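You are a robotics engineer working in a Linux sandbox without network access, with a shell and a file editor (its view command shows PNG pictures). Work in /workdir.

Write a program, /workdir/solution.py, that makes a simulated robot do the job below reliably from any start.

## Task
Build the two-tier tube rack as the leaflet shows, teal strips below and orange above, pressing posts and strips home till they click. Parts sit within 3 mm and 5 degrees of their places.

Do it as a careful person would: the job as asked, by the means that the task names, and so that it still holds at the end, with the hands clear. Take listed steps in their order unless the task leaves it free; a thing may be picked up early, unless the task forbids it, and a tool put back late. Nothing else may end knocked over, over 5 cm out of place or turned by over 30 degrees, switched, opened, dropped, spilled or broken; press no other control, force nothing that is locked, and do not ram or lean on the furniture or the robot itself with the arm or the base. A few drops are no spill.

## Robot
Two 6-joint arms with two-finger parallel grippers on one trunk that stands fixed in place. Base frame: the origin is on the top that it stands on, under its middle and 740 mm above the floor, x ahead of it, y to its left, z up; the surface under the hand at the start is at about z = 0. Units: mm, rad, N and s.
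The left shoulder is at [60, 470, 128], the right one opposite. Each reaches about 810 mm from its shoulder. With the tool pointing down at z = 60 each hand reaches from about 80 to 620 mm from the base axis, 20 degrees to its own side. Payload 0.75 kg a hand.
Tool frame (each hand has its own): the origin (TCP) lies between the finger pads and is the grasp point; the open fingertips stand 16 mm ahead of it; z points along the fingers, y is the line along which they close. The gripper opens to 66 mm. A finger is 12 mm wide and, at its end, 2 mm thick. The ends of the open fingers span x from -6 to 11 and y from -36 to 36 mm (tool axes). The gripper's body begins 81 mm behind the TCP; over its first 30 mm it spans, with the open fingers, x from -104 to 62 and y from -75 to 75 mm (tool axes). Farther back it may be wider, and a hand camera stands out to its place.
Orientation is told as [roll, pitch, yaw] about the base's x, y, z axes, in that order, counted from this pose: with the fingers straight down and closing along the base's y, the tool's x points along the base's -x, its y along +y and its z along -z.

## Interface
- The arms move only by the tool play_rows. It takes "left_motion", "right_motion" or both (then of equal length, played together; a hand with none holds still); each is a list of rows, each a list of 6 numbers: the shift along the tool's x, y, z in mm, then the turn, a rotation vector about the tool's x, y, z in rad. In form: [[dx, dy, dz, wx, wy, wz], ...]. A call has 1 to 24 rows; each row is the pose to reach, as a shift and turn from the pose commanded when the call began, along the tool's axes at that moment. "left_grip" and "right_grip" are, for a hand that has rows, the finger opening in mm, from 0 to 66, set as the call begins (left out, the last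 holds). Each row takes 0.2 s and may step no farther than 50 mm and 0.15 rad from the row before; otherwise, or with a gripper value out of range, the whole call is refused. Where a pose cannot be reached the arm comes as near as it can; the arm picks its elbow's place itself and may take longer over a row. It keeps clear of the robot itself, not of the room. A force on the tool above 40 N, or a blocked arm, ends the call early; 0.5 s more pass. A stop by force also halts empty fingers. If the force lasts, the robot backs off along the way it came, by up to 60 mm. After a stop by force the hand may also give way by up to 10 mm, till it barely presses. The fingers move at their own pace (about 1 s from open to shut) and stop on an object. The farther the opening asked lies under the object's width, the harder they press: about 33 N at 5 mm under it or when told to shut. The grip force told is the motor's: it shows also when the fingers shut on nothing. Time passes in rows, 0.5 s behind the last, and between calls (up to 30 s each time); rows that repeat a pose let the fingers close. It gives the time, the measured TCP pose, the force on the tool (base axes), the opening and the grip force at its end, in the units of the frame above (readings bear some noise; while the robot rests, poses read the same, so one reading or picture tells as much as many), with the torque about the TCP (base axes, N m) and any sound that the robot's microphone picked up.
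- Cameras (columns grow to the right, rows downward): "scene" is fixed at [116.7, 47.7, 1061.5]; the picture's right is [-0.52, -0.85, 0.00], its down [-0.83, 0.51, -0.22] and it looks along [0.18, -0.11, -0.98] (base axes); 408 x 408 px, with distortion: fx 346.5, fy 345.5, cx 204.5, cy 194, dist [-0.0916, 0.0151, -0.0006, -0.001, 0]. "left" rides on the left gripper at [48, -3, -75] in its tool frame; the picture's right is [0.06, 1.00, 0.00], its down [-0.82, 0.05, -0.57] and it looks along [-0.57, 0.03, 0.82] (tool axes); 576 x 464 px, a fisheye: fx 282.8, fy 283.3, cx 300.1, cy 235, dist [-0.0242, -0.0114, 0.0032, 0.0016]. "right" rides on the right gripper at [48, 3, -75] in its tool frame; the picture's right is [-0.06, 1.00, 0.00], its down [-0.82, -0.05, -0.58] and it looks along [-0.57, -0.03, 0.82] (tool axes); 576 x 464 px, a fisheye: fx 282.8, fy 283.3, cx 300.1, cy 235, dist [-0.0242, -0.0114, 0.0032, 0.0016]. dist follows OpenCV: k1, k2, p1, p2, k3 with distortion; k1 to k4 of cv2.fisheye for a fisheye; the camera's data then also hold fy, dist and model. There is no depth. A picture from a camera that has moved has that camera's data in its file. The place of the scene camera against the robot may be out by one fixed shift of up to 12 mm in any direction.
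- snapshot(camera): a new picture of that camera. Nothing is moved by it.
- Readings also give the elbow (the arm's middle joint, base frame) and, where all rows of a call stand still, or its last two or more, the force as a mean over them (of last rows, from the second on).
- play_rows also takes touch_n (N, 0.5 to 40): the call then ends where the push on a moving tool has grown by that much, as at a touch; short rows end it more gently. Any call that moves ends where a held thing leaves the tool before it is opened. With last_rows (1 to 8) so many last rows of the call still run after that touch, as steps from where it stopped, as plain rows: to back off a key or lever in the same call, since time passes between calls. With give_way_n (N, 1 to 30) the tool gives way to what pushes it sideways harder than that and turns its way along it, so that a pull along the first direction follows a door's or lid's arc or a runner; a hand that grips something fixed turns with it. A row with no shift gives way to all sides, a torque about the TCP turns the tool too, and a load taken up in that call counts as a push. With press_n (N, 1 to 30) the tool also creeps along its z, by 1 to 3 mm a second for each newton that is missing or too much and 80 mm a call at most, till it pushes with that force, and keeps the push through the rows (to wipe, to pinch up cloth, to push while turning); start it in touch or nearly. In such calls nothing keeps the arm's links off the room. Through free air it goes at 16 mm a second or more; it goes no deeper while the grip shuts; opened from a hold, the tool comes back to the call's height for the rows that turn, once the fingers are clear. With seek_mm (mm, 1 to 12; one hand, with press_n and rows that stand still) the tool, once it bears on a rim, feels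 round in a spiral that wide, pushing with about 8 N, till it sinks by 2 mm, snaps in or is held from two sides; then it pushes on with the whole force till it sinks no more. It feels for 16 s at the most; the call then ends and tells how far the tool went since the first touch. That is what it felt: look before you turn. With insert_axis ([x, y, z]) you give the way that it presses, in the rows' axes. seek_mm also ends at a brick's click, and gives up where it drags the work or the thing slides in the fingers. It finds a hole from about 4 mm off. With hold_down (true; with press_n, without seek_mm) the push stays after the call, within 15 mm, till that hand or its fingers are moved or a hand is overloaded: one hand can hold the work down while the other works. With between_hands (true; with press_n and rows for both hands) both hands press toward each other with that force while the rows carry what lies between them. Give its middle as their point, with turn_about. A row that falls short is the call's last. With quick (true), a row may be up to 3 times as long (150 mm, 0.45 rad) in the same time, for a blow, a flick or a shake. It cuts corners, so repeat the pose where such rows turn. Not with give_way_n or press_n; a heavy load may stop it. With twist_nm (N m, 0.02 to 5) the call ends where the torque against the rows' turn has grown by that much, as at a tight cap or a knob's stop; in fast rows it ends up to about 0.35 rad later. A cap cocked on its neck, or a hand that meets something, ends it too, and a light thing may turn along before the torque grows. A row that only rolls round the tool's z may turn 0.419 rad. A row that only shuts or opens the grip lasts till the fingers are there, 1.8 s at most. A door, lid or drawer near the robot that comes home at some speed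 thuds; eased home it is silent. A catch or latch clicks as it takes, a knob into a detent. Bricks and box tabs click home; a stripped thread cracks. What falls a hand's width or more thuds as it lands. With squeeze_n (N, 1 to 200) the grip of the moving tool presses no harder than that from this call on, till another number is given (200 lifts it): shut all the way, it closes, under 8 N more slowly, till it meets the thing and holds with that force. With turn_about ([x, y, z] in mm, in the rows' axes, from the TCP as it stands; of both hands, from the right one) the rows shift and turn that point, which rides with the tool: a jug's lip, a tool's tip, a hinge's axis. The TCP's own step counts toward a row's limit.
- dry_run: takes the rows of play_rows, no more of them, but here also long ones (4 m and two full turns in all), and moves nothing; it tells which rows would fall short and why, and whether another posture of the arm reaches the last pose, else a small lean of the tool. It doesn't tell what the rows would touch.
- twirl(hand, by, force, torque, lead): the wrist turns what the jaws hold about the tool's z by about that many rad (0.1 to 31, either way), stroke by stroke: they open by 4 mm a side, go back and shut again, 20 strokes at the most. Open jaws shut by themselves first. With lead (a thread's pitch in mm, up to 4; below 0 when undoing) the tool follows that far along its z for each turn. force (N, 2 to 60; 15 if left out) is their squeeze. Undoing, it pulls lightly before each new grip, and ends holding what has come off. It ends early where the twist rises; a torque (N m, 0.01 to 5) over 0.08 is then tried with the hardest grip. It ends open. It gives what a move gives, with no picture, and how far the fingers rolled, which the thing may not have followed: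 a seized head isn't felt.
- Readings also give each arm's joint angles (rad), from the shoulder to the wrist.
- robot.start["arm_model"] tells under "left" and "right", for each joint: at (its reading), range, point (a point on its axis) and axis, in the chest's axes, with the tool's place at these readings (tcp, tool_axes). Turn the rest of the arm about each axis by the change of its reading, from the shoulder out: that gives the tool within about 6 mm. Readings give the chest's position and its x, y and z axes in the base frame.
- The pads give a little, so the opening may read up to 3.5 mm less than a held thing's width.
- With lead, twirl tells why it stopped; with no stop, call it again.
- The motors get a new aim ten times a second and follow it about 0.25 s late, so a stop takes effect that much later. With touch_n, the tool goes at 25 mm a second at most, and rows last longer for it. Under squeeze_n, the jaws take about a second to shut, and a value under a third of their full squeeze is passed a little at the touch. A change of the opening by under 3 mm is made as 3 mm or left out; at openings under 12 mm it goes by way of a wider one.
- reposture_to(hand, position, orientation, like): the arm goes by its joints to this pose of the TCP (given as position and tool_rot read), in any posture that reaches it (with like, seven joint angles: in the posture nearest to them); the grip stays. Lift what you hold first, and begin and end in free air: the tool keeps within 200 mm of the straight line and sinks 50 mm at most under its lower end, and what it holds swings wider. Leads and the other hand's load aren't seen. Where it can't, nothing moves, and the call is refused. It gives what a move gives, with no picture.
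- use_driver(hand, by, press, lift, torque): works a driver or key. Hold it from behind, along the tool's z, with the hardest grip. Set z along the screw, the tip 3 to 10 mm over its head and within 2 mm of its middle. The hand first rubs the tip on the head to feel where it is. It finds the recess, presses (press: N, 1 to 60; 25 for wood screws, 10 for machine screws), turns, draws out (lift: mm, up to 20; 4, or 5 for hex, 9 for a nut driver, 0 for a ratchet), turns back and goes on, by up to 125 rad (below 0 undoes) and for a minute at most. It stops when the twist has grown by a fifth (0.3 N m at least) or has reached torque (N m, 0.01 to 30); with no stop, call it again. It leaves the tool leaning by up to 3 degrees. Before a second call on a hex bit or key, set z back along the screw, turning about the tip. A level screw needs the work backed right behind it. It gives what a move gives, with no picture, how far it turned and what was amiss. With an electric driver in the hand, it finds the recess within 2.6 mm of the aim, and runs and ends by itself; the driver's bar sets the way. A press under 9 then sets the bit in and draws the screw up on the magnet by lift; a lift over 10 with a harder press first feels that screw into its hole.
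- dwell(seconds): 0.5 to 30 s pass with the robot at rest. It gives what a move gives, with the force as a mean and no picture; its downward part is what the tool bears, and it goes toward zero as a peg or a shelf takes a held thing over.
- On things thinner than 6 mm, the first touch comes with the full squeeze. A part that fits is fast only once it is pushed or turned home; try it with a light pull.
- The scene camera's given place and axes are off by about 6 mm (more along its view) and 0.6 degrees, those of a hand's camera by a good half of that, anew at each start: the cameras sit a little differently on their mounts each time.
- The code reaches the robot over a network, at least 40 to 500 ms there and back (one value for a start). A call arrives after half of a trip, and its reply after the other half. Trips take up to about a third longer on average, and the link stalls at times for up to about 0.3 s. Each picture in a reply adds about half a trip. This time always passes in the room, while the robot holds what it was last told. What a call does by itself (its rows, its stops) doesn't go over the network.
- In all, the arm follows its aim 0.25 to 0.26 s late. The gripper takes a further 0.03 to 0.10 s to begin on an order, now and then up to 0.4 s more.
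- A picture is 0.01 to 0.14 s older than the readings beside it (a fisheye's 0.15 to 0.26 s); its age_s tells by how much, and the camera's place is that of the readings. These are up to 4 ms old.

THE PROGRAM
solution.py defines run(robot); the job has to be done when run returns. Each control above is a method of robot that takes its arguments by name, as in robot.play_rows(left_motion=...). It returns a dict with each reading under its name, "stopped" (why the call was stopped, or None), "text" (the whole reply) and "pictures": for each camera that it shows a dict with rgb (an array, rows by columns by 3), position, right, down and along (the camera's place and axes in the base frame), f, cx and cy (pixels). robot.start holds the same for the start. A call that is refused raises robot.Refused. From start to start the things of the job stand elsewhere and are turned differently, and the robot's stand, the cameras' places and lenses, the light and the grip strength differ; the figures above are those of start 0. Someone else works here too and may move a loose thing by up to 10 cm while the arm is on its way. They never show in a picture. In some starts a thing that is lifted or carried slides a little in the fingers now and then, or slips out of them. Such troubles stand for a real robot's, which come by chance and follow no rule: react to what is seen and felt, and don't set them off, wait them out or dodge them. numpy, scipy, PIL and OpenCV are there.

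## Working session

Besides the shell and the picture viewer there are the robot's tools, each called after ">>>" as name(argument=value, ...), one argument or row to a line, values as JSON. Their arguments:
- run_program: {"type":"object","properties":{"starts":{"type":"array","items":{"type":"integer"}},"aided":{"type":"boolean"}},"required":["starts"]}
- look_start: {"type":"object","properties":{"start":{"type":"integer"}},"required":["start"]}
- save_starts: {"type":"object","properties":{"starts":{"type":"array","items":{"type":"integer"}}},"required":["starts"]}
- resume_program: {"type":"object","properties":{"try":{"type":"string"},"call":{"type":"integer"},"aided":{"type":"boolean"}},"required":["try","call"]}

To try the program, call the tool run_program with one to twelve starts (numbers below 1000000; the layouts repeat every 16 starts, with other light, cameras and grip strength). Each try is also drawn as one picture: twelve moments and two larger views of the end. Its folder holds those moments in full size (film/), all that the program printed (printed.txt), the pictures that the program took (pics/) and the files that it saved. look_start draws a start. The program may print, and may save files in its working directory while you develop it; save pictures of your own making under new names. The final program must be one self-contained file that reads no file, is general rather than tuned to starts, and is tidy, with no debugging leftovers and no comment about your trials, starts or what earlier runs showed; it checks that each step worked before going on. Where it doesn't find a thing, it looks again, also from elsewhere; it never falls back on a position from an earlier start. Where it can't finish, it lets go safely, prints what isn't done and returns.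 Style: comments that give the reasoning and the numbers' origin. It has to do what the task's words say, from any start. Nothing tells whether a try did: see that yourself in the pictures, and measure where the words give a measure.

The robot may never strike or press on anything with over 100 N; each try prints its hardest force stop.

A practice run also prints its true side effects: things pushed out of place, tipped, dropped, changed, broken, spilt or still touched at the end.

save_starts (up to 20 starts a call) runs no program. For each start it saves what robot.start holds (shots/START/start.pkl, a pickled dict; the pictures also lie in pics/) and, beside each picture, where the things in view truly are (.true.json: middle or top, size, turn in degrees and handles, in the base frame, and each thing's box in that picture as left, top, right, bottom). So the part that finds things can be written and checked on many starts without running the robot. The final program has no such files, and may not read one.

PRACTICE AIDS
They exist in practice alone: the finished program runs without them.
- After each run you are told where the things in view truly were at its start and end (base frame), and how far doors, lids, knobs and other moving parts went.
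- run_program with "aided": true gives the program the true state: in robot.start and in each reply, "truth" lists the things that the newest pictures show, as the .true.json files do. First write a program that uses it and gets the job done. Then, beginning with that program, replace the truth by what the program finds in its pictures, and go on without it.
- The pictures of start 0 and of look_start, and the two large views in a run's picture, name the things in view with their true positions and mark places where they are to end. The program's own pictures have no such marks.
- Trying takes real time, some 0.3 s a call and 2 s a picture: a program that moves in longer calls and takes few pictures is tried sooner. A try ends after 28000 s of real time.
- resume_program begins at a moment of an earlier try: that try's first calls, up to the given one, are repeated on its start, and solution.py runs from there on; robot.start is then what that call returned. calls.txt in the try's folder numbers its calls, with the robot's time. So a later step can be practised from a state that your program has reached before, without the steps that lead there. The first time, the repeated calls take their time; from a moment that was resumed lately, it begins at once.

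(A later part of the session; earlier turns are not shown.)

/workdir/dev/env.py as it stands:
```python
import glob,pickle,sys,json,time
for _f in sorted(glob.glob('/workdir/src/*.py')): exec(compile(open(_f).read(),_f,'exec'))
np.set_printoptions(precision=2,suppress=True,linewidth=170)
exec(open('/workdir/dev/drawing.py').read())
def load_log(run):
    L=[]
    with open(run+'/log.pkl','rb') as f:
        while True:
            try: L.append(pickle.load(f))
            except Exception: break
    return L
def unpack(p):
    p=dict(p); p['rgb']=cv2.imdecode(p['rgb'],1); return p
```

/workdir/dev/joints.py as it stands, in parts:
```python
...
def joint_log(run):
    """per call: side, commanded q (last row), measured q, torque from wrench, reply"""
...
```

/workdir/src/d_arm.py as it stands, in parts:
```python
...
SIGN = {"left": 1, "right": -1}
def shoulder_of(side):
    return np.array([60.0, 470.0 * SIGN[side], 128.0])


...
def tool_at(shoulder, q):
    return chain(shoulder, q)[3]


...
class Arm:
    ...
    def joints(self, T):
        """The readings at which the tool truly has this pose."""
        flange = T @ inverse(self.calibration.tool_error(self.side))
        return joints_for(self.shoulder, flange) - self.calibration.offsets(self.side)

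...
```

```bash
cd /workdir
cat > dev/t8.py <<'E'
__name__='x'; exec(open('/workdir/dev/joints.py').read())
from scipy.optimize import minimize
def data(run):
    L=load_log(run); D=joint_log(run); out={s:[] for s in SIGN}; last={}
    for i,(s,c,q,t,r,kw) in D.items():
        rows=np.array(kw.get(s+'_motion',[[0]*6])); moving=int((np.abs(np.diff(np.r_[np.zeros((1,6)),rows],axis=0)).max(1)>1e-6).sum())
        if s in last:
            z=tool_at(shoulder_of(s),q)[2,3]
            out[s].append(dict(c=c,q=q,dq=q-last[s][1],dc=c-last[s][0],n=moving,z=z,F=r[s+'_ft_force'][2],i=i))
        last[s]=(c,q)
    return out
S=[v for run in ('010_start0','010_start1','011_start0','011_start1') for v in data('runs/'+run).values()]
# lag of joints that clearly moved in short free moves
for j in range(6):
    A=[];b=[];pairs=[]
    for seq in S:
        prev=None
        for d in seq:
            ok=d['n']<=3 and abs(d['dq'][j])>0.002 and np.sign(d['dq'][j])==np.sign(d['dc'][j]) and d['z']>45 and d['F']<6 and d['n']>0
            if ok:
                q=d['q']; g1=np.sin(q[1]); g2=np.sin(q[1]+q[2])
                A.append([1,np.sign(d['dq'][j]),g1,g2,np.sign(d['dq'][j])*g1]); b.append(q[j]-d['c'][j])
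                if prev is not None: pairs.append((len(b)-2,len(b)-1,d['n']))
            prev=d if ok else None
    A=np.array(A);b=np.array(b)*1e3; x=np.linalg.lstsq(A,b,rcond=None)[0]; r=b-A@x; P=np.array(pairs); P1=P[P[:,2]==1]
    print(j,len(b),x.round(1),'sd',r.std().round(1),'corr1',np.corrcoef(r[P1[:,0]],r[P1[:,1]])[0,1].round(2),len(P1))
E
python3 dev/t8.py
```

```text
0 137 [-127.   -10.4    0.9  129.8    8. ] sd 13.9 corr1 0.48 27
1 199 [-56.9  -8.3  21.   63.2  -7.6] sd 12.2 corr1 0.81 54
2 230 [-33.2  -9.3  -0.3  40.   -0.1] sd 11.1 corr1 0.52 79
3 199 [ 28.7  -4.   -2.8 -28.9   1.6] sd 6.6 corr1 0.65 58
4 237 [ 56.4  -5.1   4.8 -60.    4.6] sd 11.5 corr1 0.47 81
5 193 [-139.7  -15.1    2.6  140.5   12.5] sd 26.3 corr1 0.68 50
```

```bash
cd /workdir; ls; wc -l src/* dev/*; ls runs
```

```text
dev
pics
runs
shots
solution.py
src
start0
     113 src/a_vis.py
     288 src/b_fit.py
     138 src/c_shapes.py
     295 src/d_arm.py
     194 src/e_find.py
     226 src/f_plan.py
     257 src/g_world.py
     196 src/h_job.py
       7 dev/an1.py
      26 dev/an2.py
      13 dev/ba0.py
      44 dev/ba1.py
      18 dev/ba2.py
      19 dev/ba3.py
      47 dev/basic.py
       7 dev/build.py
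      17 dev/cache.py
      42 dev/cal1.py
      11 dev/cal2.py
      18 dev/cams0.pkl
       9 dev/cams1.pkl
      13 dev/cams2.pkl
      16 dev/cams3.pkl
      14 dev/drawing.py
      13 dev/env.py
      11 dev/f1.py
      38 dev/f2.py
      44 dev/f3.py
   43241 dev/fing26.pkl
     274 dev/fit.py
      70 dev/geo.py
   45684 dev/geo10.pkl
      26 dev/joints.py
      23 dev/kin.py
      16 dev/lay.py
      16 dev/mont.py
      13 dev/ortho.py
      94 dev/shapes.py
       8 dev/t1.py
       7 dev/t2.py
      34 dev/t3.py
      15 dev/t4.py
      12 dev/t5.py
       7 dev/t6.py
      12 dev/t7.py
      26 dev/t8.py
      32 dev/t_base.py
      58 dev/trace.py
     105 dev/vis.py
      26 dev/x1.py
      41 dev/x2.py
   91974 total
002_start0
003_start0
003_start1
004_start0
005_start10
006_start26
007_start16
008_start16
009_start17
009_start18
009_start19
009_start20
009_start21
009_start22
009_start25
009_start26
009_start29
009_start30
009_start31
009_start32
010_start0
010_start1
011_start0
011_start1
012_start0
```

```bash
cd /workdir; cat src/a_vis.py src/d_arm.py
```

```text
import cv2
import numpy as np
from scipy.spatial.transform import Rotation


# ---------------------------------------------------------------- poses

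def pose(position=(0, 0, 0), rotation=None):
    T = np.eye(4)
    T[:3, 3] = position
    if rotation is not None:
        T[:3, :3] = rotation
    return T


def rot_x(a):
    return np.array([[1, 0, 0], [0, np.cos(a), -np.sin(a)], [0, np.sin(a), np.cos(a)]])


def rot_y(a):
    return np.array([[np.cos(a), 0, np.sin(a)], [0, 1, 0], [-np.sin(a), 0, np.cos(a)]])


def rot_z(a):
    return np.array([[np.cos(a), -np.sin(a), 0], [np.sin(a), np.cos(a), 0], [0, 0, 1]])


def rot_vec(w):
    return cv2.Rodrigues(np.asarray(w, float))[0]


def inverse(T):
    return pose(-T[:3, :3].T @ T[:3, 3], T[:3, :3].T)


def apply(T, points):
    """Points of T's frame in the outer one; with a stack of poses, for each of them."""
    shift = T[..., None, :3, 3] if T.ndim > 2 else T[:3, 3]
    return np.asarray(points, float) @ np.swapaxes(T[..., :3, :3], -1, -2) + shift


def shifted(T, by):
    T = T.copy()
    T[..., :3, 3] += by
    return T


def nudged(T, step):
    """T shifted by step[:3] and turned by step[3:], both along its own axes."""
    return T @ pose(step[:3], rot_vec(step[3:]))


def step_to(A, B):
    """The step with nudged(A, step) == B."""
    D = inverse(A) @ B
    return np.r_[D[:3, 3], Rotation.from_matrix(D[:3, :3]).as_rotvec()]


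def unit(v):
    v = np.asarray(v, float)
    return v / np.maximum(np.linalg.norm(v, axis=-1, keepdims=True), 1e-9)


def spread(*sigmas):
    return np.diag(np.square(np.array(sigmas, float)))


# ---------------------------------------------------------------- pictures

class Picture:
    """One camera picture with its lens; `place` is the camera's pose (x right, y down, z along)."""

    def __init__(self, data):
        self.rgb = np.asarray(data["rgb"], np.float32)
        self.smooth = cv2.GaussianBlur(self.rgb, (0, 0), 0.6)
        self.height, self.width = self.rgb.shape[:2]
        self.focal = np.array([data["f"], data.get("fy", data["f"])])
        self.centre = np.array([data["cx"], data["cy"]])
        self.dist = np.asarray(data["dist"], float)
        self.fisheye = data["model"] == "fisheye"
        u, _, vt = np.linalg.svd(np.column_stack([data["right"], data["down"], data["along"]]))
        self.place = pose(data["position"], u @ vt)

    def pixels(self, points):
        """Pixels of points given in the camera's axes (OpenCV's two lens models)."""
        x, y, z = points[..., 0], points[..., 1], points[..., 2]
        k = self.dist
        if self.fisheye:
            r = np.maximum(np.hypot(x, y), 1e-9)
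            t = np.minimum(np.arctan2(r, z), 1.5)
            t2 = t * t
            s = t * (1 + t2 * (k[0] + t2 * (k[1] + t2 * (k[2] + t2 * k[3])))) / r
            return np.stack([x * s, y * s], -1) * self.focal + self.centre
        z = np.maximum(z, 1.0)
        x, y = x / z, y / z
        r2 = np.minimum(x * x + y * y, 2.0)
        s = 1 + r2 * (k[0] + r2 * (k[1] + r2 * k[4]))
        return np.stack([x * s + 2 * k[2] * x * y + k[3] * (r2 + 2 * x * x),
                         y * s + 2 * k[3] * x * y + k[2] * (r2 + 2 * y * y)], -1) * self.focal + self.centre

    def inside(self, uv, margin=3):
        ok = ((uv[..., 0] > margin) & (uv[..., 0] < self.width - 1 - margin)
              & (uv[..., 1] > margin) & (uv[..., 1] < self.height - 1 - margin))
        if self.fisheye:
            ok &= np.linalg.norm(uv - self.centre, axis=-1) < 292 - margin
        return ok

    def colours(self, uv, image=None):
        uv = np.asarray(uv, np.float32)
        flat = uv.reshape(-1, uv.shape[-2], 2)
        got = cv2.remap(self.smooth if image is None else image, flat, None, cv2.INTER_LINEAR,
                        borderMode=cv2.BORDER_REPLICATE)
        return got.reshape(uv.shape[:-1] + got.shape[2:])


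# ---------------------------------------------------------------- the arms
# Six joints: waist, shoulder (from upright), elbow (from stretched), forearm roll, wrist pitch, wrist roll.
# Lengths and ranges come from the robot's arm model; the ranges are kept clear of the stops, of the
# stretched elbow and of the straight wrist, where small moves of the tool need large ones of the joints.

UPPER_ARM, FOREARM, HAND = 305.9, 300.0, 199.8
ARM_KINK = 0.1974       # the upper arm is L-shaped: its chord leans this much at a reading of 0
JOINT_LOW = np.array([-2.2, -1.2, 0.36, -1.9, 0.25, -2.9])
JOINT_HIGH = np.array([2.2, 1.33, 2.6, 1.9, 2.08, 2.9])
COMMAND_LOW, COMMAND_HIGH = JOINT_LOW - [0.1, 0.1, 0.16, 0.1, 0.15, 0.1], JOINT_HIGH + 0.08
DOWN = np.diag([-1.0, 1.0, -1.0])       # the tool's axes at roll = pitch = yaw = 0
SIGN = {"left": 1, "right": -1}


def shoulder_of(side):
    return np.array([60.0, 470.0 * SIGN[side], 128.0])


def chain(shoulder, q):
    """The elbow, the wrist, the joints' axes and the tool's pose."""
    waist = rot_z(q[0])
    upper, fore = waist @ rot_y(q[1]), waist @ rot_y(q[1] + q[2])
    hand = fore @ rot_z(q[3]) @ rot_y(q[4]) @ rot_z(q[5])
    elbow = shoulder + UPPER_ARM * upper[:, 2]
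    wrist = elbow + FOREARM * fore[:, 2]
    axes = np.array([Z, waist[:, 1], waist[:, 1], fore[:, 2], (fore @ rot_z(q[3]))[:, 1], hand[:, 2]])
    return elbow, wrist, axes, pose(wrist + HAND * hand[:, 2], hand)


def tool_at(shoulder, q):
    return chain(shoulder, q)[3]


def jacobian(shoulder, q, point):
    """How a point carried by the tool shifts and how the tool turns with each joint, in base axes."""
    elbow, wrist, axes, _ = chain(shoulder, q)
    return np.r_[np.cross(axes, point - np.array([shoulder, shoulder, elbow, wrist, wrist, wrist])).T, axes.T]


def joints_for(shoulder, T):
    """The elbow-up joint angles for a tool pose, or for many; out of reach, the elbow comes out stretched."""
    wrist = T[..., :3, 3] - HAND * T[..., :3, 2] - shoulder
    x, y, z = np.moveaxis(wrist, -1, 0)
    elbow = np.arccos(np.clip((x * x + y * y + z * z - UPPER_ARM ** 2 - FOREARM ** 2) / (2 * UPPER_ARM * FOREARM), -1, 1))
    waist = np.arctan2(y, x)
    lean = np.arctan2(np.hypot(x, y), z) - np.arctan2(FOREARM * np.sin(elbow), UPPER_ARM + FOREARM * np.cos(elbow))
    along, across = pointing(waist, lean + elbow), pointing(waist + np.pi / 2, np.pi / 2 + 0 * waist)
    M = np.stack([np.cross(across, along), across, along], -2) @ T[..., :3, :3]
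    return np.stack([waist, lean, elbow, np.arctan2(M[..., 1, 2], M[..., 0, 2]), np.arccos(np.clip(M[..., 2, 2], -1, 1)),
                     np.arctan2(M[..., 2, 1], -M[..., 2, 0])], -1)


def pointing(azimuth, lean):
    return np.stack([np.cos(azimuth) * np.sin(lean), np.sin(azimuth) * np.sin(lean), np.cos(lean)], -1)


def slack(q):
    """How far the joints are from the nearest end of their ranges."""
    return np.minimum(q - JOINT_LOW, JOINT_HIGH - q).min(-1)


def between(A, B, share):
    """A pose on the straight way from A to B."""
    return nudged(A, share * step_to(A, B))


class Calibration:
    """A Kalman filter for what the motors' readings leave out, and for where the rack stands.

    Each arm has six joint offsets, a fixed error at the tool, and a further one that drifts as the arm
    travels. Every picture of the rack measures the camera against the rack and so corrects them all.
    """

    OFFSETS = np.array([0.02, 0.025, 0.03, 0.04, 0.05, 0.05])       # "mostly 2 to 6 degrees" in all
    FIXED = np.array([1.5, 1.0, 1.5, 0.005, 0.005, 0.005])          # the camera mount's turn is about 0.3 degrees
    DRIFT = np.array([0.9, 0.9, 0.9, 0.003, 0.003, 0.003])          # what a fit of the above leaves over
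    RACK = slice(36, 39)

    def __init__(self):
        self.state = np.zeros(39)
        self.cov = spread(*np.tile(np.r_[self.OFFSETS, self.FIXED, self.DRIFT], 2), 15, 15, 0.04)

    def part(self, side, index):
        first = 6 * index + (0 if side == "left" else 18)
        return slice(first, first + 6)

    def offsets(self, side):
        return self.state[self.part(side, 0)]

    def tool_error(self, side):
        return nudged(np.eye(4), self.state[self.part(side, 1)] + self.state[self.part(side, 2)])

    @property
    def rack(self):
        x, y, yaw = self.state[self.RACK]
        return pose((x, y, 0), rot_z(yaw))

    def set_rack(self, place, sigmas):
        self.state[self.RACK] = place[0, 3], place[1, 3], np.arctan2(place[1, 0], place[0, 0])
        self.cov[self.RACK] = self.cov[:, self.RACK] = 0
        self.loosen_rack(sigmas)

    def loosen_rack(self, sigmas):
        self.cov[self.RACK, self.RACK] += spread(*sigmas)

    def travelled(self, side, distance):
        kept, drift = np.exp(-distance / 400), self.part(side, 2)
        self.state[drift] *= kept
        self.cov[drift] *= kept
        self.cov[:, drift] *= kept
        self.cov[drift, drift] += spread(*self.DRIFT) * (1 - kept ** 2)

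    def sensitivity(self, arm, q, with_rack):
        """How the state moves the arm's camera, as a step along the camera's axes."""
        tool = arm.true_pose(q)
        camera = tool @ arm.mount
        back = np.kron(np.eye(2), camera[:3, :3].T)

        def carried_by(T):
            axes = T[:3, :3].T
            return back @ np.block([[axes.T, np.cross(axes, camera[:3, 3] - T[:3, 3]).T], [np.zeros((3, 3)), axes.T]])

        H = np.zeros((6, 39))
        H[:, self.part(arm.side, 0)] = back @ jacobian(arm.shoulder, q + self.offsets(arm.side), camera[:3, 3])
        H[:, self.part(arm.side, 1)] = H[:, self.part(arm.side, 2)] = carried_by(tool)
        if with_rack:
            H[:, self.RACK] = -carried_by(pose(self.rack[:3, 3]))[:, [0, 1, 5]]
        return H

    def camera_cov(self, arm, q, with_rack):
        H = self.sensitivity(arm, q, with_rack)
        return H @ self.cov @ H.T + spread(0.15, 0.15, 0.15, 0.0007, 0.0007, 0.0007)    # the readings' noise

    def learn(self, arm, q, camera, cov):
        """Takes over a camera pose (against the rack) that was fitted with camera_cov as its prior."""
        prior = self.camera_cov(arm, q, True)
        gain = self.cov @ self.sensitivity(arm, q, True).T @ np.linalg.inv(prior)
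        self.state = self.state + gain @ step_to(arm.true_pose(q) @ arm.mount, camera)
        self.cov = self.cov + gain @ (cov - prior) @ gain.T


class Arm:
    """Moves one arm by its joint readings, making up for the joints' sag and friction.

    A joint comes to rest at command + sag - friction * direction; both are estimated from every move.
    """

    FRICTION = np.array([0.0045, 0.013, 0.012, 0.003, 0.003, 0.003])    # half the dead band seen at reversals
    STIFFNESS = np.array([43e3, 265e3, 227e3, 10e3, 37e3, 10e3])        # N mm/rad: torque readings against lag

    def __init__(self, robot, side, calibration):
        self.robot, self.side, self.calibration = robot, side, calibration
        self.shoulder = shoulder_of(side)
        self.note(robot.start)
        self.command, self.load = self.q.copy(), None       # the load's place is in tool axes
        self.direction, self.white = np.zeros(6), np.zeros(2)
        self.play = np.column_stack([[0, 0.012, 0.007, 0, 0, 0], self.FRICTION])
        self.play_cov = np.array([spread(0.006, 0.3 * f) for f in self.FRICTION])
        self.lens = Picture(robot.start["pictures"][side])
        self.mount = self.read_mount = inverse(self.read_pose(robot.start)) @ self.lens.place

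    def read_pose(self, reply):
        return pose(reply[self.side + "_position"],
                    Rotation.from_euler("xyz", reply[self.side + "_tool_rot"]).as_matrix() @ DOWN)

    def note(self, reply):
        self.reply = reply
        # The pose and the joint angles are read with noise of their own, about 0.2 mm each: take the mean.
        k, angles = -SIGN[self.side], np.array(reply[self.side + "_joint angles"])[[0, 1, 3, 4, 5, 6]]
        by_angles = angles * [k, 1, 1, k, 1, k] + [0, ARM_KINK, -ARM_KINK, 0, 0, 0]
        by_pose = joints_for(self.shoulder, self.read_pose(reply))
        self.q = (by_angles + by_pose) / 2 if np.abs(by_pose - by_angles).max() < 0.02 else by_angles
        self.opening = reply[self.side + "_grip_width"]
        self.force = np.array(reply[self.side + "_ft_force"], float)

    def true_pose(self, q=None):
        q = self.q if q is None else q
        return tool_at(self.shoulder, q + self.calibration.offsets(self.side)) @ self.calibration.tool_error(self.side)

    def joints(self, T):
        """The readings at which the tool truly has this pose."""
        flange = T @ inverse(self.calibration.tool_error(self.side))
        return joints_for(self.shoulder, flange) - self.calibration.offsets(self.side)

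    def take_command(self):
        """Rows count from the commanded pose, which no reading tells; a move to a stated pose makes it known."""
        self.command = np.clip(self.q - self.play[:, 0], COMMAND_LOW, COMMAND_HIGH)
        T = tool_at(self.shoulder, self.command)
        self.note(self.robot.reposture_to(
            hand=self.side, position=T[:3, 3].tolist(), like=list(self.reply[self.side + "_joint angles"]),
            orientation=Rotation.from_matrix(T[:3, :3] @ DOWN).as_euler("xyz").tolist()))

    def send(self, commands, grip=None, **options):
        """Plays commanded joint angles as rows, split where a row would be too long. False if it was stopped."""
        way, last = [], self.command
        for q in np.clip(commands, COMMAND_LOW, COMMAND_HIGH):
            step = step_to(tool_at(self.shoulder, last), tool_at(self.shoulder, q))
            count = int(max(np.linalg.norm(step[:3]) / 46, np.linalg.norm(step[3:]) / 0.14)) + 1
            way += list(np.linspace(last, q, count + 1)[1:])
            last = q
        if grip is not None:
            options[self.side + "_grip"] = float(grip)
        for first in range(0, len(way), 24):
            chunk, start, before = way[first:first + 24], tool_at(self.shoulder, self.command), self.q
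            options[self.side + "_motion"] = [step_to(start, tool_at(self.shoulder, q)).tolist() for q in chunk]
            self.note(self.robot.play_rows(**options))
            self.calibration.travelled(self.side, np.abs(self.q - before) @ [400, 500, 400, 150, 200, 150])
            self.command = chunk[-1]
            if self.reply["stopped"]:
                self.command = self.q.copy()
                return False
            if "out of reach" in self.reply["text"]:
                self.take_command()
                return False
        return True

    def follow(self, targets, grip=None, hold=0, free=True, **options):
        """Leads the readings through the targets. A joint that hardly has to move keeps its command."""
        commands, command, before, last = [], self.command, self.q, self.q
        driven = np.zeros(6, bool)
        for q in targets:
            moves = np.abs(q - last) > 0.0008
            self.direction = np.where(moves, np.sign(q - last), self.direction)
            command = np.where(moves, q - self.play[:, 0] + self.direction * self.play[:, 1], command)
            commands.append(command)
            last, driven = np.where(moves, q, last), driven | moves
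        done = self.send(commands + commands[-1:] * hold, grip, **options)
        if done and free:
            self.learn_play(driven, self.q - before)
        return done

    def learn_play(self, driven, moved):
        for j in np.flatnonzero(driven):
            # The sag goes with the posture. A joint that stuck shows only that its friction is at least the lag.
            self.play_cov[j, 0, 0] += min(0.02 * np.abs(moved[[1, 2, j]]).sum(), 0.006) ** 2 + 0.0007 ** 2
            stuck = 0.0015 * (abs(moved[j]) < 0.0007)
            h = np.array([1, -self.direction[j]])
            gain = self.play_cov[j] @ h / (h @ self.play_cov[j] @ h + 0.0013 ** 2)
            self.play[j] += gain * (self.q[j] - self.command[j] - stuck * self.direction[j] - h @ self.play[j])
            self.play_cov[j] -= np.outer(gain, h @ self.play_cov[j])

    def swing_way(self, start, goal):
        """Readings from start to goal with all joints turning evenly, in as few rows as may be."""
        for count in range(1, 80):
            way = np.linspace(start, goal, count + 1)
            poses = [tool_at(self.shoulder, q) for q in way]
            steps = (step_to(a, b) for a, b in zip(poses, poses[1:]))
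            if all(np.linalg.norm(s[:3]) < 42 and np.linalg.norm(s[3:]) < 0.13 for s in steps):
                break
        return list(way[1:])

    def swing(self, q, **options):
        return self.follow(self.swing_way(self.q, q), **options)

    def line(self, T, pace=25.0, **options):
        """Straight to a true pose, by `pace` mm a row."""
        start = self.true_pose()
        step = step_to(start, T)
        count = int(max(np.linalg.norm(step[:3]), 300 * np.linalg.norm(step[3:])) / pace) + 1
        return self.follow([self.joints(between(start, T, (i + 1) / count)) for i in range(count)], **options)

    def settle(self, T, points, tolerance, tries=5):
        """Corrects till the given points of the tool's frame are within tolerance (per base axis) of their aims."""
        for attempt in range(tries + 1):
            miss = apply(T, points) - apply(self.true_pose(), points)
            if np.linalg.norm(miss / tolerance, axis=1).max() < 1:
                return True
            if attempt < tries:
                self.line(T)
        return False

    def press(self, point, forces):
        """Pushes straight down at a point (base axes) with each force in turn, a row for each.

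        The joints are springs: each is commanded past its reading by its share of the load, so the hand stays put.
        """
        give = jacobian(self.shoulder, self.q + self.calibration.offsets(self.side), point)[:3].T @ -Z / self.STIFFNESS
        rest = self.q - self.play[:, 0]
        return self.send([rest + give * force for force in forces])

    def grip(self, opening, rows=1, **options):
        return self.send([self.command] * rows, opening, **options)

    def snapshot(self):
        return Shot(self.robot.snapshot(camera=self.side)["pictures"][self.side], self)

    def find_fingers(self, picture):
        """The camera sits about 3 mm off its stated place; the fingers in its picture show by how much."""
        body = Body(fingers(self.opening), inverse(self.read_mount), spread(4, 4, 4, 0.005, 0.005, 0.005), carried=True)
        align(picture, np.eye(4), np.zeros((6, 6)), [body], searches=3)
        if body.support > 0.7:
            self.mount = inverse(body.place)
        return body.support > 0.7
```

```bash
cd /workdir; cat src/b_fit.py src/c_shapes.py
```

```text
# ---------------------------------------------------------------- shapes

WHITE, BLACK, STEEL, TEAL, ORANGE, FINGER, NOTHING = range(7)
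# An edge shows against what lies behind, against a dark recess, or against its own side face. A steel flank
# mirrors what lies beside it; what shows is the band that mirrors the room, some 1.2 mm farther in.
OUTLINE, RECESS, CREASE, BAND = range(4)
BAND_INSET, BAND_DOUBT = 1.2, 0.7


class Shape:
    """A part as boxes and upright cylinders (to tell what hides what), and as points on its edges."""

    def __init__(self, material):
        self.material = material
        self.boxes = np.zeros((0, 2, 3))
        self.cylinders = np.zeros((0, 5))    # x, y, radius, bottom, top
        self.flanks = np.zeros((0, 4))       # x, y, radius, z of points on a cylinder's outline
        self.edges = np.zeros((0, 13))       # point, tangent, into the main face, into the other face, kind

    def box(self, low, high):
        self.boxes = np.r_[self.boxes, [[np.minimum(low, high), np.maximum(low, high)]]]

    def cylinder(self, x, y, radius, bottom, top, points=0):
        self.cylinders = np.r_[self.cylinders, [[x, y, radius, bottom, top]]]
        for z in bottom + (top - bottom) * (np.arange(points) + 0.5) / max(points, 1):
            self.flanks = np.r_[self.flanks, [[x, y, radius, z]]]

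    def _add(self, *columns):
        n = len(columns[0])
        self.edges = np.r_[self.edges, np.column_stack(
            [np.broadcast_to(c, (n, 3)) for c in columns[:4]] + [np.full(n, columns[4])])]

    def line(self, a, b, main, other, points, kind=OUTLINE):
        a, b = np.array(a, float), np.array(b, float)
        self._add(a + np.outer((np.arange(points) + 0.5) / points, b - a), unit(b - a), main, other, kind)

    def arc(self, middle, radius, main, other, points, kind=OUTLINE, span=(0, 2 * np.pi)):
        """Like line, on a level circle; the faces' directions are given as (outward, upward)."""
        a = span[0] + (span[1] - span[0]) * (np.arange(points) + 0.5) / points
        out = np.column_stack([np.cos(a), np.sin(a), 0 * a])
        up = np.array([0, 0, 1.0])
        self._add(middle + radius * out, np.cross(up, out), main[0] * out + main[1] * up,
                  other[0] * out + other[1] * up, kind)

    def edges_from(self, eye):
        """The edge points, with those of the cylinders' outlines as they are seen from `eye`."""
        if not len(self.flanks):
            return self.edges
        x, y, r, z = np.tile(self.flanks, (2, 1)).T
        side = np.repeat([1, -1], len(self.flanks))
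        a = np.arctan2(eye[1] - y, eye[0] - x) + side * np.arccos(
            np.minimum(r / np.hypot(eye[0] - x, eye[1] - y), 1))
        out = np.column_stack([np.cos(a), np.sin(a), 0 * a])
        points = np.column_stack([x, y, z]) + r[:, None] * out
        kind = np.full(len(a), BAND if self.material == STEEL else OUTLINE)
        return np.r_[self.edges, np.column_stack([points, np.tile([0, 0, 1], (len(a), 1)), -out, -out, kind])]

    def hits(self, eye, rays, shrink=0.2):
        """How far along each ray (in ray lengths) the part begins; it is shrunk so as not to hide its own edges."""
        rays = np.where(np.abs(rays) < 1e-9, 1e-9, rays)
        first = np.full(len(rays), np.inf)
        if len(self.boxes):
            a = (self.boxes[:, 0] + shrink - eye) / rays[:, None]
            b = (self.boxes[:, 1] - shrink - eye) / rays[:, None]
            enter, leave = np.minimum(a, b).max(2), np.maximum(a, b).min(2)
            first = np.where((enter < leave) & (enter > 0), enter, np.inf).min(1)
        if len(self.cylinders):
            x, y, r, bottom, top = self.cylinders.T
            dx, dy, dz = rays.T[:, :, None]
            square = dx * dx + dy * dy
            mid = ((x - eye[0]) * dx + (y - eye[1]) * dy) / square
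            half = mid * mid - ((x - eye[0]) ** 2 + (y - eye[1]) ** 2 - (r - shrink) ** 2) / square
            root = np.sqrt(np.maximum(half, 0))
            a, b = (bottom + shrink - eye[2]) / dz, (top - shrink - eye[2]) / dz
            enter = np.maximum(mid - root, np.minimum(a, b))
            leave = np.minimum(mid + root, np.maximum(a, b))
            first = np.minimum(first, np.where((half > 0) & (enter < leave) & (enter > 0), enter, np.inf).min(1))
        return first


X, Y, Z = np.eye(3)


# ---------------------------------------------------------------- fitting shapes to a picture

class Body:
    """Shapes that move as one, with their pose and its covariance (steps as in `nudged`).

    A body that is `carried` has its pose in the camera's axes. One with no covariance stays where it
    is, and one that is not `traced` only hides others.
    """

    def __init__(self, pieces, place, cov=None, carried=False, traced=True):
        self.pieces, self.place, self.cov = pieces, place, cov
        self.carried, self.traced = carried, traced
        self.seen, self.support = 0, 0.0


GREY = np.full(3, 1 / 3)
HUE = {TEAL: np.array([-1.0, 0.5, 0.5]), ORANGE: np.array([1.0, -0.3, -0.7])}


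def contrast(material, behind, kind, folded):
    """The colour step expected from an edge's far side to its main face: (usable, direction or 0 for any)."""
    step = np.zeros((len(kind), 3))
    alike = behind == material
    if material == STEEL:
        step[kind == RECESS] = GREY
        return ~folded | (kind == RECESS), step
    if material in HUE:
        step[:] = np.where(alike[:, None], GREY, HUE[material])
        return ~alike | (kind != OUTLINE), step
    if material == WHITE:
        step[:] = GREY
        return behind != STEEL, step
    if material == FINGER:
        step[:] = -GREY
        return behind != BLACK, step
    step[:] = np.where(alike[:, None], GREY, -GREY)
    for hue in HUE:
        step[behind == hue] = -HUE[hue]
    return np.where(alike, kind == RECESS, behind != STEEL), step


def visible_edges(picture, camera, bodies, mask=None, inset=BAND_INSET):
    """The edge points that the camera should see: where, across which direction, and how they move."""
    to_camera = inverse(camera)
    frames = [b.place if b.carried else to_camera @ b.place for b in bodies]
    solids = [(shape, frames[i] @ local) for i, b in enumerate(bodies) for shape, local in b.pieces]
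    owners = [i for i, b in enumerate(bodies) for _ in b.pieces]
    rows = []
    for k, (shape, T) in enumerate(solids):
        if bodies[owners[k]].traced:
            e = shape.edges_from(inverse(T)[:3, 3])
            turned = (e[:, :12].reshape(-1, 4, 3) @ T[:3, :3].T).reshape(-1, 12)
            turned[:, :3] += T[:3, 3]
            rows.append(np.column_stack([turned, e[:, 12], np.full(len(e), k)]))
    e = np.concatenate(rows)
    uv = picture.pixels(e[:, :3])
    keep = picture.inside(uv) & (e[:, 2] > 15)
    material = np.array([shape.material for shape, _ in solids])
    if mask is not None:
        at = np.clip(uv, 0, [picture.width - 1, picture.height - 1]).astype(int)
        keep &= (mask[at[:, 1], at[:, 0]] == 0) | (material[e[:, 13].astype(int)] == FINGER)
    e, uv = e[keep], uv[keep]
    points, piece = e[:, :3], e[:, 13].astype(int)

    depth = np.array([shape.hits(inverse(T)[:3, 3], points @ T[:3, :3]) for shape, T in solids])
    behind = np.where(np.isfinite(depth.min(0)), material[depth.argmin(0)], NOTHING)
    lens = np.stack([picture.pixels(points + 0.1 * axis) - uv for axis in np.eye(3)], -1) / 0.1
    along = np.einsum("nij,nj->ni", lens, e[:, 3:6])
    across = unit(along[:, ::-1] * [1, -1])
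    slope = np.einsum("ni,nij->nj", across, lens)
    sign = np.where((slope * e[:, 6:9]).sum(1) < 0, -1.0, 1.0)[:, None]
    across, slope = across * sign, slope * sign
    folded = (slope * e[:, 9:12]).sum(1) < 0
    # An edge seen end on has no direction in the picture.
    keep = (depth.min(0) > 0.9995) & (np.linalg.norm(along, axis=1) > 0.3 * np.linalg.norm(slope, axis=1))
    # A face's direction vector may carry its width; the edges of a sliver cannot be told apart.
    for face, shown in ((e[:, 6:9], True), (e[:, 9:12], folded)):
        keep &= ~(shown & (np.linalg.norm(face, axis=1) > 1.5) & (np.abs((slope * face).sum(1)) < 3.5))
    step = np.zeros((len(e), 3))
    for m in set(material[piece]):
        mine = material[piece] == m
        usable, step[mine] = contrast(m, behind[mine], e[mine, 12], folded[mine])
        keep[mine] &= usable
    owner = np.array(owners)[piece]

    moves = np.zeros((len(e), 1 + len(bodies), 6))
    for i, body in enumerate(bodies):
        mine = owner == i
        g = slope[mine] @ frames[i][:3, :3]
        moves[mine, 1 + i] = np.c_[g, np.cross(apply(inverse(frames[i]), points[mine]), g)]
        if not body.carried:
            moves[mine, 0] = -np.c_[slope[mine], np.cross(points[mine], slope[mine])]
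    band = (e[:, 12] == BAND) * np.linalg.norm(slope, axis=1)
    # A rod's many flank points say little that is new; its few end points fix its range and its place lengthwise.
    worth = np.where(band > 0, 0.3, np.where(material[piece] == STEEL, 1.5, 1.0))
    found = dict(uv=uv + inset * band[:, None] * across, across=across, step=step, owner=owner, piece=piece,
                 worth=worth, steel=(material[piece] == STEEL) & (behind == NOTHING) & (e[:, 12] != RECESS),
                 moves=np.column_stack([moves.reshape(len(e), 6 + 6 * len(bodies)), band]))
    return {name: value[keep] for name, value in found.items()}


def edge_strength(picture, edges, reach):
    """For each edge point, the expected kind of contrast at whole pixels up to `reach` across it."""
    s = np.arange(-reach - 1, reach + 2)
    line = edges["uv"][:, None] + s[None, :, None] * edges["across"][:, None]
    along = edges["across"][:, None, ::-1] * [1, -1]
    colour = sum(picture.colours(line + t * along) for t in (-1.3, 0, 1.3)) / 3
    change = (colour[:, 2:] - colour[:, :-2]) / 2
    strength = np.maximum(np.einsum("nsc,nc->ns", change, edges["step"]), 0)
    free = ~edges["step"].any(1)
    strength[free] = np.sqrt((change[free] ** 2).mean(2))
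    # Steel is bluer than the table and the wood; highlights and shadows leave the hue alone.
    steel = edges["steel"]
    blue = np.log((colour[steel] + 8)[..., 2] / (colour[steel] + 8)[..., 1])
    strength[steel] = np.maximum(0.2 * strength[steel] + 150 * (blue[:, 2:] - blue[:, :-2]) / 2, 0)
    return strength * picture.inside(line[:, 1:-1], 0)


def edge_peaks(strength):
    """Peaks of each profile: a weight of 0 to 1 at its pixel, and its exact offset."""
    left, mid, right = strength[:, :-2], strength[:, 1:-1], strength[:, 2:]
    peak = (mid > left) & (mid >= right)
    offset = np.arange(mid.shape[1]) - mid.shape[1] // 2 + peak * 0.5 * (right - left) / np.maximum(
        2 * mid - left - right, 1e-6)
    # Grain gives slopes of about 1 grey level a pixel; 4 is a clear edge. Weak peaks beside strong ones count less.
    nearby = cv2.dilate(mid.astype(np.float32), np.ones((1, 9), np.uint8))
    return peak * mid ** 2 / (mid ** 2 + 3.0 ** 2) * np.sqrt(mid / np.maximum(nearby, 1e-6)), offset


def best_step(moves, worth, weight, offset, start, rng):
    """The step, in units of the prior, that lays most edge points on peaks; tried from many random ones."""
    n, size = moves.shape
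    reach = weight.shape[1] // 2
    grid = np.arange(-reach, reach + 0.01, 0.5)
    steps = np.r_[np.zeros((1, size)), rng.normal(size=(150, size)) * rng.uniform(0.2, 1.3, (150, 1)) - start]
    rows = np.arange(n) * len(grid)
    for blur, kept in ((3.0, 60), (1.8, 16), (1.0, 1)):
        if blur > reach / 2.5 and kept > 1:
            continue
        near = np.exp(-0.5 * ((grid - np.arange(-reach, reach + 1)[:, None]) / blur) ** 2)
        mass = weight @ near
        pull = ((weight * offset) @ near - mass * grid) / (mass + 0.3)
        gain = np.log(1 + np.minimum(mass, 1) / 0.3)
        weighted = moves * worth[:, None] * 0.35 / blur ** 2
        solve = np.linalg.inv(0.5 * weighted.T @ moves + np.eye(size))
        for _ in range(7):
            at = np.clip(np.rint((steps @ moves.T + reach) * 2), 0, len(grid) - 1).astype(int) + rows
            steps = steps + (pull.ravel()[at] @ weighted - steps - start) @ solve
        shift = steps @ moves.T
        at = np.clip(np.rint((shift + reach) * 2), 0, len(grid) - 1).astype(int) + rows
        score = 0.35 * (gain.ravel()[at] * (np.abs(shift) < reach)) @ worth - 0.5 * ((steps + start) ** 2).sum(1)
        steps = steps[np.argsort(-score)[:kept]]
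    return steps[0]


def nearest_peaks(weight, offset, shift, blur):
    """For each edge point the best peak near `shift`: its offset, and how far it is to be trusted."""
    close = weight / (1 + ((offset - shift[:, None]) / blur) ** 2) ** 2
    best = close.argmax(1)
    rows = np.arange(len(best))
    return offset[rows, best], close[rows, best]


def align(picture, camera, camera_cov, bodies, mask=None, searches=2):
    """Fits the camera's and the bodies' poses to the picture's edges, each held by its covariance.

    The bodies are changed in place. Returns the camera's pose and the covariance of all steps, the
    camera's first.
    """
    covs = [camera_cov] + [np.zeros((6, 6)) if b.cov is None else b.cov for b in bodies]
    root = np.diag([0.0] * 6 * len(covs) + [BAND_DOUBT])
    for i, cov in enumerate(covs):
        values, vectors = np.linalg.eigh(cov)
        root[6 * i:6 * i + 6, 6 * i:6 * i + 6] = vectors * np.sqrt(np.maximum(values, 0))
    root = root[:, np.abs(root).sum(0) > 0]
    priors = [camera] + [b.place for b in bodies]
    state, rng = np.zeros(root.shape[1]), np.random.default_rng(0)
    normal = np.eye(len(state))
    for turn in range(searches + 2):
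        edges = visible_edges(picture, camera, bodies, mask, BAND_INSET + root[-1] @ state)
        if len(edges["uv"]) < 8:
            for body in bodies:
                body.seen, body.support = 0, 0.0
            break
        moves = edges["moves"] @ root
        doubt = np.percentile(np.linalg.norm(moves, axis=1), 90)
        reach = int(np.clip(2.5 * doubt / (1 + turn), 5, 45)) if turn < searches else 5
        weight, offset = edge_peaks(edge_strength(picture, edges, reach))
        step = best_step(moves, edges["worth"], weight, offset, state, rng) if turn < searches else np.zeros(len(state))
        for blur in (1.5, 1.2, 1.0, 1.0):
            target, trust = nearest_peaks(weight, offset, moves @ step, blur)
            # Neighbouring points err alike, so each counts as if it were good to 1 pixel only.
            weighted = moves * (trust * edges["worth"])[:, None]
            normal = weighted.T @ moves + np.eye(len(state))
            step = np.linalg.solve(normal, target @ weighted - state)
        state = state + step
        poses = [nudged(T, s) for T, s in zip(priors, (root[:-1] @ state).reshape(-1, 6))]
        camera = poses[0]
        for i, body in enumerate(bodies):
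            mine = edges["owner"] == i
            body.place, body.seen = poses[1 + i], int(mine.sum())
            body.support = float((trust[mine] > 0.25).mean()) if mine.any() else 0.0
    return camera, root @ np.linalg.solve(normal, root.T)


# ---------------------------------------------------------------- the kit
# Sizes in mm, measured in close pictures of the parts. The rack's axes: x along the tubes, y along
# the rails, z up from the table under its middle.

PLATE_TOP = 6.0
RAIL_X = 105.0          # the rails' middle lines
RAIL_TOP = 24.5         # above a rail's foot
POCKET_FLOOR = 11.6
POCKET_PITCH = 28.0
POST_Y = 87.0
PIN_Y = 42.0
TUBE_LENGTH, POST_LENGTH, TUBE_RADIUS = 220.0, 130.0, 6.0


def plate_shape():
    s, a, b, r, z = Shape(WHITE), 122.0, 104.0, 12.7, PLATE_TOP
    s.box((-a, r - b, 0), (a, b - r, z))
    s.box((r - a, -b, 0), (a - r, b, z))
    for k in (1, -1):
        s.line((k * a, r - b, z), (k * a, b - r, z), -k * X, -3 * Z, 30)
        s.line((r - a, k * b, z), (a - r, k * b, z), -k * Y, -3 * Z, 40)
    for i, (u, v) in enumerate([(1, 1), (-1, 1), (-1, -1), (1, -1)]):
        s.arc((u * (a - r), v * (b - r), z), r, (-1, 0), (0, -3), 4, span=(i * np.pi / 2, (i + 1) * np.pi / 2))
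    return s


def rail_shape(upper):
    """A rail with its back wall towards +x. An upper one stands on its bosses, whose sockets face down."""
    s, side, wall, end, top, floor = Shape(BLACK), 9.93, 5.93, 75.6, RAIL_TOP, POCKET_FLOOR
    foot, boss_top = (1.5, 24.6) if upper else (0.0, 20.0)
    s.box((-side, -end, foot), (side, end, floor))
    s.box((wall, -end, foot), (side, end, top))
    ys = np.r_[-end, np.add.outer(np.arange(-2, 3) * POCKET_PITCH, [-6.57, 6.57]).ravel(), end]
    for a, b in ys.reshape(-1, 2):
        s.box((-side, a, foot), (side, b, top))
        s.line((-side, a + 1, top), (-side, b - 1, top), X, -Z, 3)
    for a, b in ys[1:-1].reshape(-1, 2):
        s.line((-side, a + 1, floor), (-side, b - 1, floor), X, -Z, 3)
        s.line((wall, a + 1, top), (wall, b - 1, top), X, -Z, 3, RECESS)
        for y, k in ((a, -1), (b, 1)):
            s.line((1 - side, y, top), (wall - 1, y, top), k * Y, -Z, 3, RECESS)
            s.line((-side, y, floor + 1), (-side, y, top - 1), k * Y, X, 2, RECESS)
    s.line((side, -end, top), (side, end, top), -X, -Z, 26)
    for k in (1, -1):
        s.line((k * side, -end, foot), (k * side, end, foot), Z, -k * X, 26)
        s.line((-side, k * end, top), (side, k * end, top), -k * Y, -Z, 5)
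        for x in (side, -side):
            s.line((x, k * end, 3), (x, k * end, top - 2), -k * Y, -np.sign(x) * X, 3)
        s.cylinder(0, k * POST_Y, 10.05, 0, boss_top, 5)
        s.arc((0, k * POST_Y, boss_top), 10.05, (-1, 0), (0, -1), 18)
        s.arc((0, k * POST_Y, 0), 10.05, (0, 1), (-1, 0), 18)
        if not upper:
            s.arc((0, k * POST_Y, boss_top), 7.4, (1, 0), (0, -1), 10, RECESS)
        s.cylinder(0, k * PIN_Y, 2.6, top - 1, 32.0, 2)
    return s


def strip_shape(hue):
    """A strip along y, with the rib that serves as its handle."""
    s = Shape(hue)
    for a, b, low, top, n in ((9.95, 72.0, 1.5, 8.1, 26), (5.6, 27.8, 7.0, 13.7, 10)):
        s.box((-a, -b, low), (a, b, top))
        for k in (1, -1):
            s.line((k * a, -b, top), (k * a, b, top), -k * X, -Z, n, CREASE)
            s.line((1 - a, k * b, top), (a - 1, k * b, top), -k * Y, -Z, int(a * 0.8), CREASE)
    for k in (1, -1):
        s.line((k * 9.95, -72, 1.5), (k * 9.95, 72, 1.5), 6.6 * Z, -k * X, 13)
        s.line((-9, k * 72, 1.5), (9, k * 72, 1.5), 6.6 * Z, -k * Y, 4)
        s.arc((0, k * PIN_Y, 8.1), 3.0, (1, 0), (0, -1), 10, RECESS)
    return s


def rod_shape(length, flanks=True):
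    """A tube or post along z, about its middle."""
    s = Shape(STEEL)
    s.cylinder(0, 0, TUBE_RADIUS, -length / 2, length / 2, int(length / 5) * flanks)
    for k in (1, -1):
        s.arc((0, 0, k * length / 2), TUBE_RADIUS, (0, -k), (-1, 0), 16)
        s.arc((0, 0, k * length / 2), 5.0, (1, 0), (0, -k), 16, RECESS)
    return s


PLATE, LOWER_RAIL, UPPER_RAIL = plate_shape(), rail_shape(False), rail_shape(True)
STRIPS = {hue: strip_shape(hue) for hue in HUE}
TUBE, POST = rod_shape(TUBE_LENGTH), rod_shape(POST_LENGTH)


def rail_place(side, height):
    """A rail on the rack's side +1 or -1, its pockets facing inward."""
    return pose((side * RAIL_X, 0, height), rot_z(0 if side > 0 else np.pi))


BASE = [(PLATE, pose())] + [(LOWER_RAIL, rail_place(side, PLATE_TOP)) for side in (1, -1)]

# A loose part's own axes: x along it, z up from its underside (a rod's: from its middle line); a rail's
# back wall is on the -y side.
ALONG = pose(rotation=rot_z(-np.pi / 2))
PIECES = {"tube": [(TUBE, pose(rotation=rot_y(np.pi / 2)))], "post": [(POST, pose(rotation=rot_y(np.pi / 2)))],
          "teal strip": [(STRIPS[TEAL], ALONG)], "orange strip": [(STRIPS[ORANGE], ALONG)],
          "rail": [(UPPER_RAIL, ALONG)]}
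LENGTH = {"tube": TUBE_LENGTH, "post": POST_LENGTH, "teal strip": 144.0, "orange strip": 144.0, "rail": 194.0}
RODS = ("tube", "post")
# Seen from above, a standing post mirrors the ground around it all the way up; only its top shows well.
STANDING_POST = [(rod_shape(POST_LENGTH, flanks=False), pose(rotation=rot_y(np.pi / 2)))]


# ---------------------------------------------------------------- the fingers
# Tool axes, with y counted from the fingertip's inner edge; triangulated from pictures at several openings.

TIP = 16.0              # the fingertips stand this far ahead of the TCP
FINGER_OUTLINE = np.array([(8.3, 0, TIP), (8.3, 1.7, TIP), (19.2, 25.8, -38.5), (28, 27, -47), (31, 29, -58),
                           (20, 70, -70), (-45, 60, -85), (-45, 12, -85), (-27.1, 7.1, -54), (-1.6, 0, TIP)])
KNUCKLE_OUTLINE = np.array([(20, 7, -39), (28.5, 7, -48), (28.5, 27, -48), (20, 27, -60), (20, 9, -60)])


def finger_shape(k):
    s, outline = Shape(FINGER), FINGER_OUTLINE * [1, k, 1]
    s.line(outline[0] - 0.5 * X, outline[-1] + 0.5 * X, k * Y, k * Y, 6)
    s.line(outline[-1], 0.15 * outline[-1] + 0.85 * outline[-2], k * Y, k * Y, 24)
    s.line(outline[1], 0.3 * outline[1] + 0.7 * outline[2], -X, -X, 16)
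    return s


def fingers(opening):
    return [(finger_shape(k), pose((0, k * opening / 2, 0))) for k in (1, -1)]


def finger_mask(picture, mount, opening):
    """The pixels that the fingers hide, with a margin of 3."""
    mask = np.zeros((picture.height, picture.width), np.uint8)
    for k in (1, -1):
        for outline in (FINGER_OUTLINE, KNUCKLE_OUTLINE):
            corners = (outline + [0, opening / 2, 0]) * [1, k, 1]
            points = np.linspace(corners, np.roll(corners, -1, 0), 8, endpoint=False, axis=1).reshape(-1, 3)
            cv2.fillPoly(mask, [np.rint(picture.pixels(apply(inverse(mount), points))).astype(np.int32)], 1)
    return cv2.dilate(mask, cv2.getStructuringElement(cv2.MORPH_ELLIPSE, (7, 7)))
```

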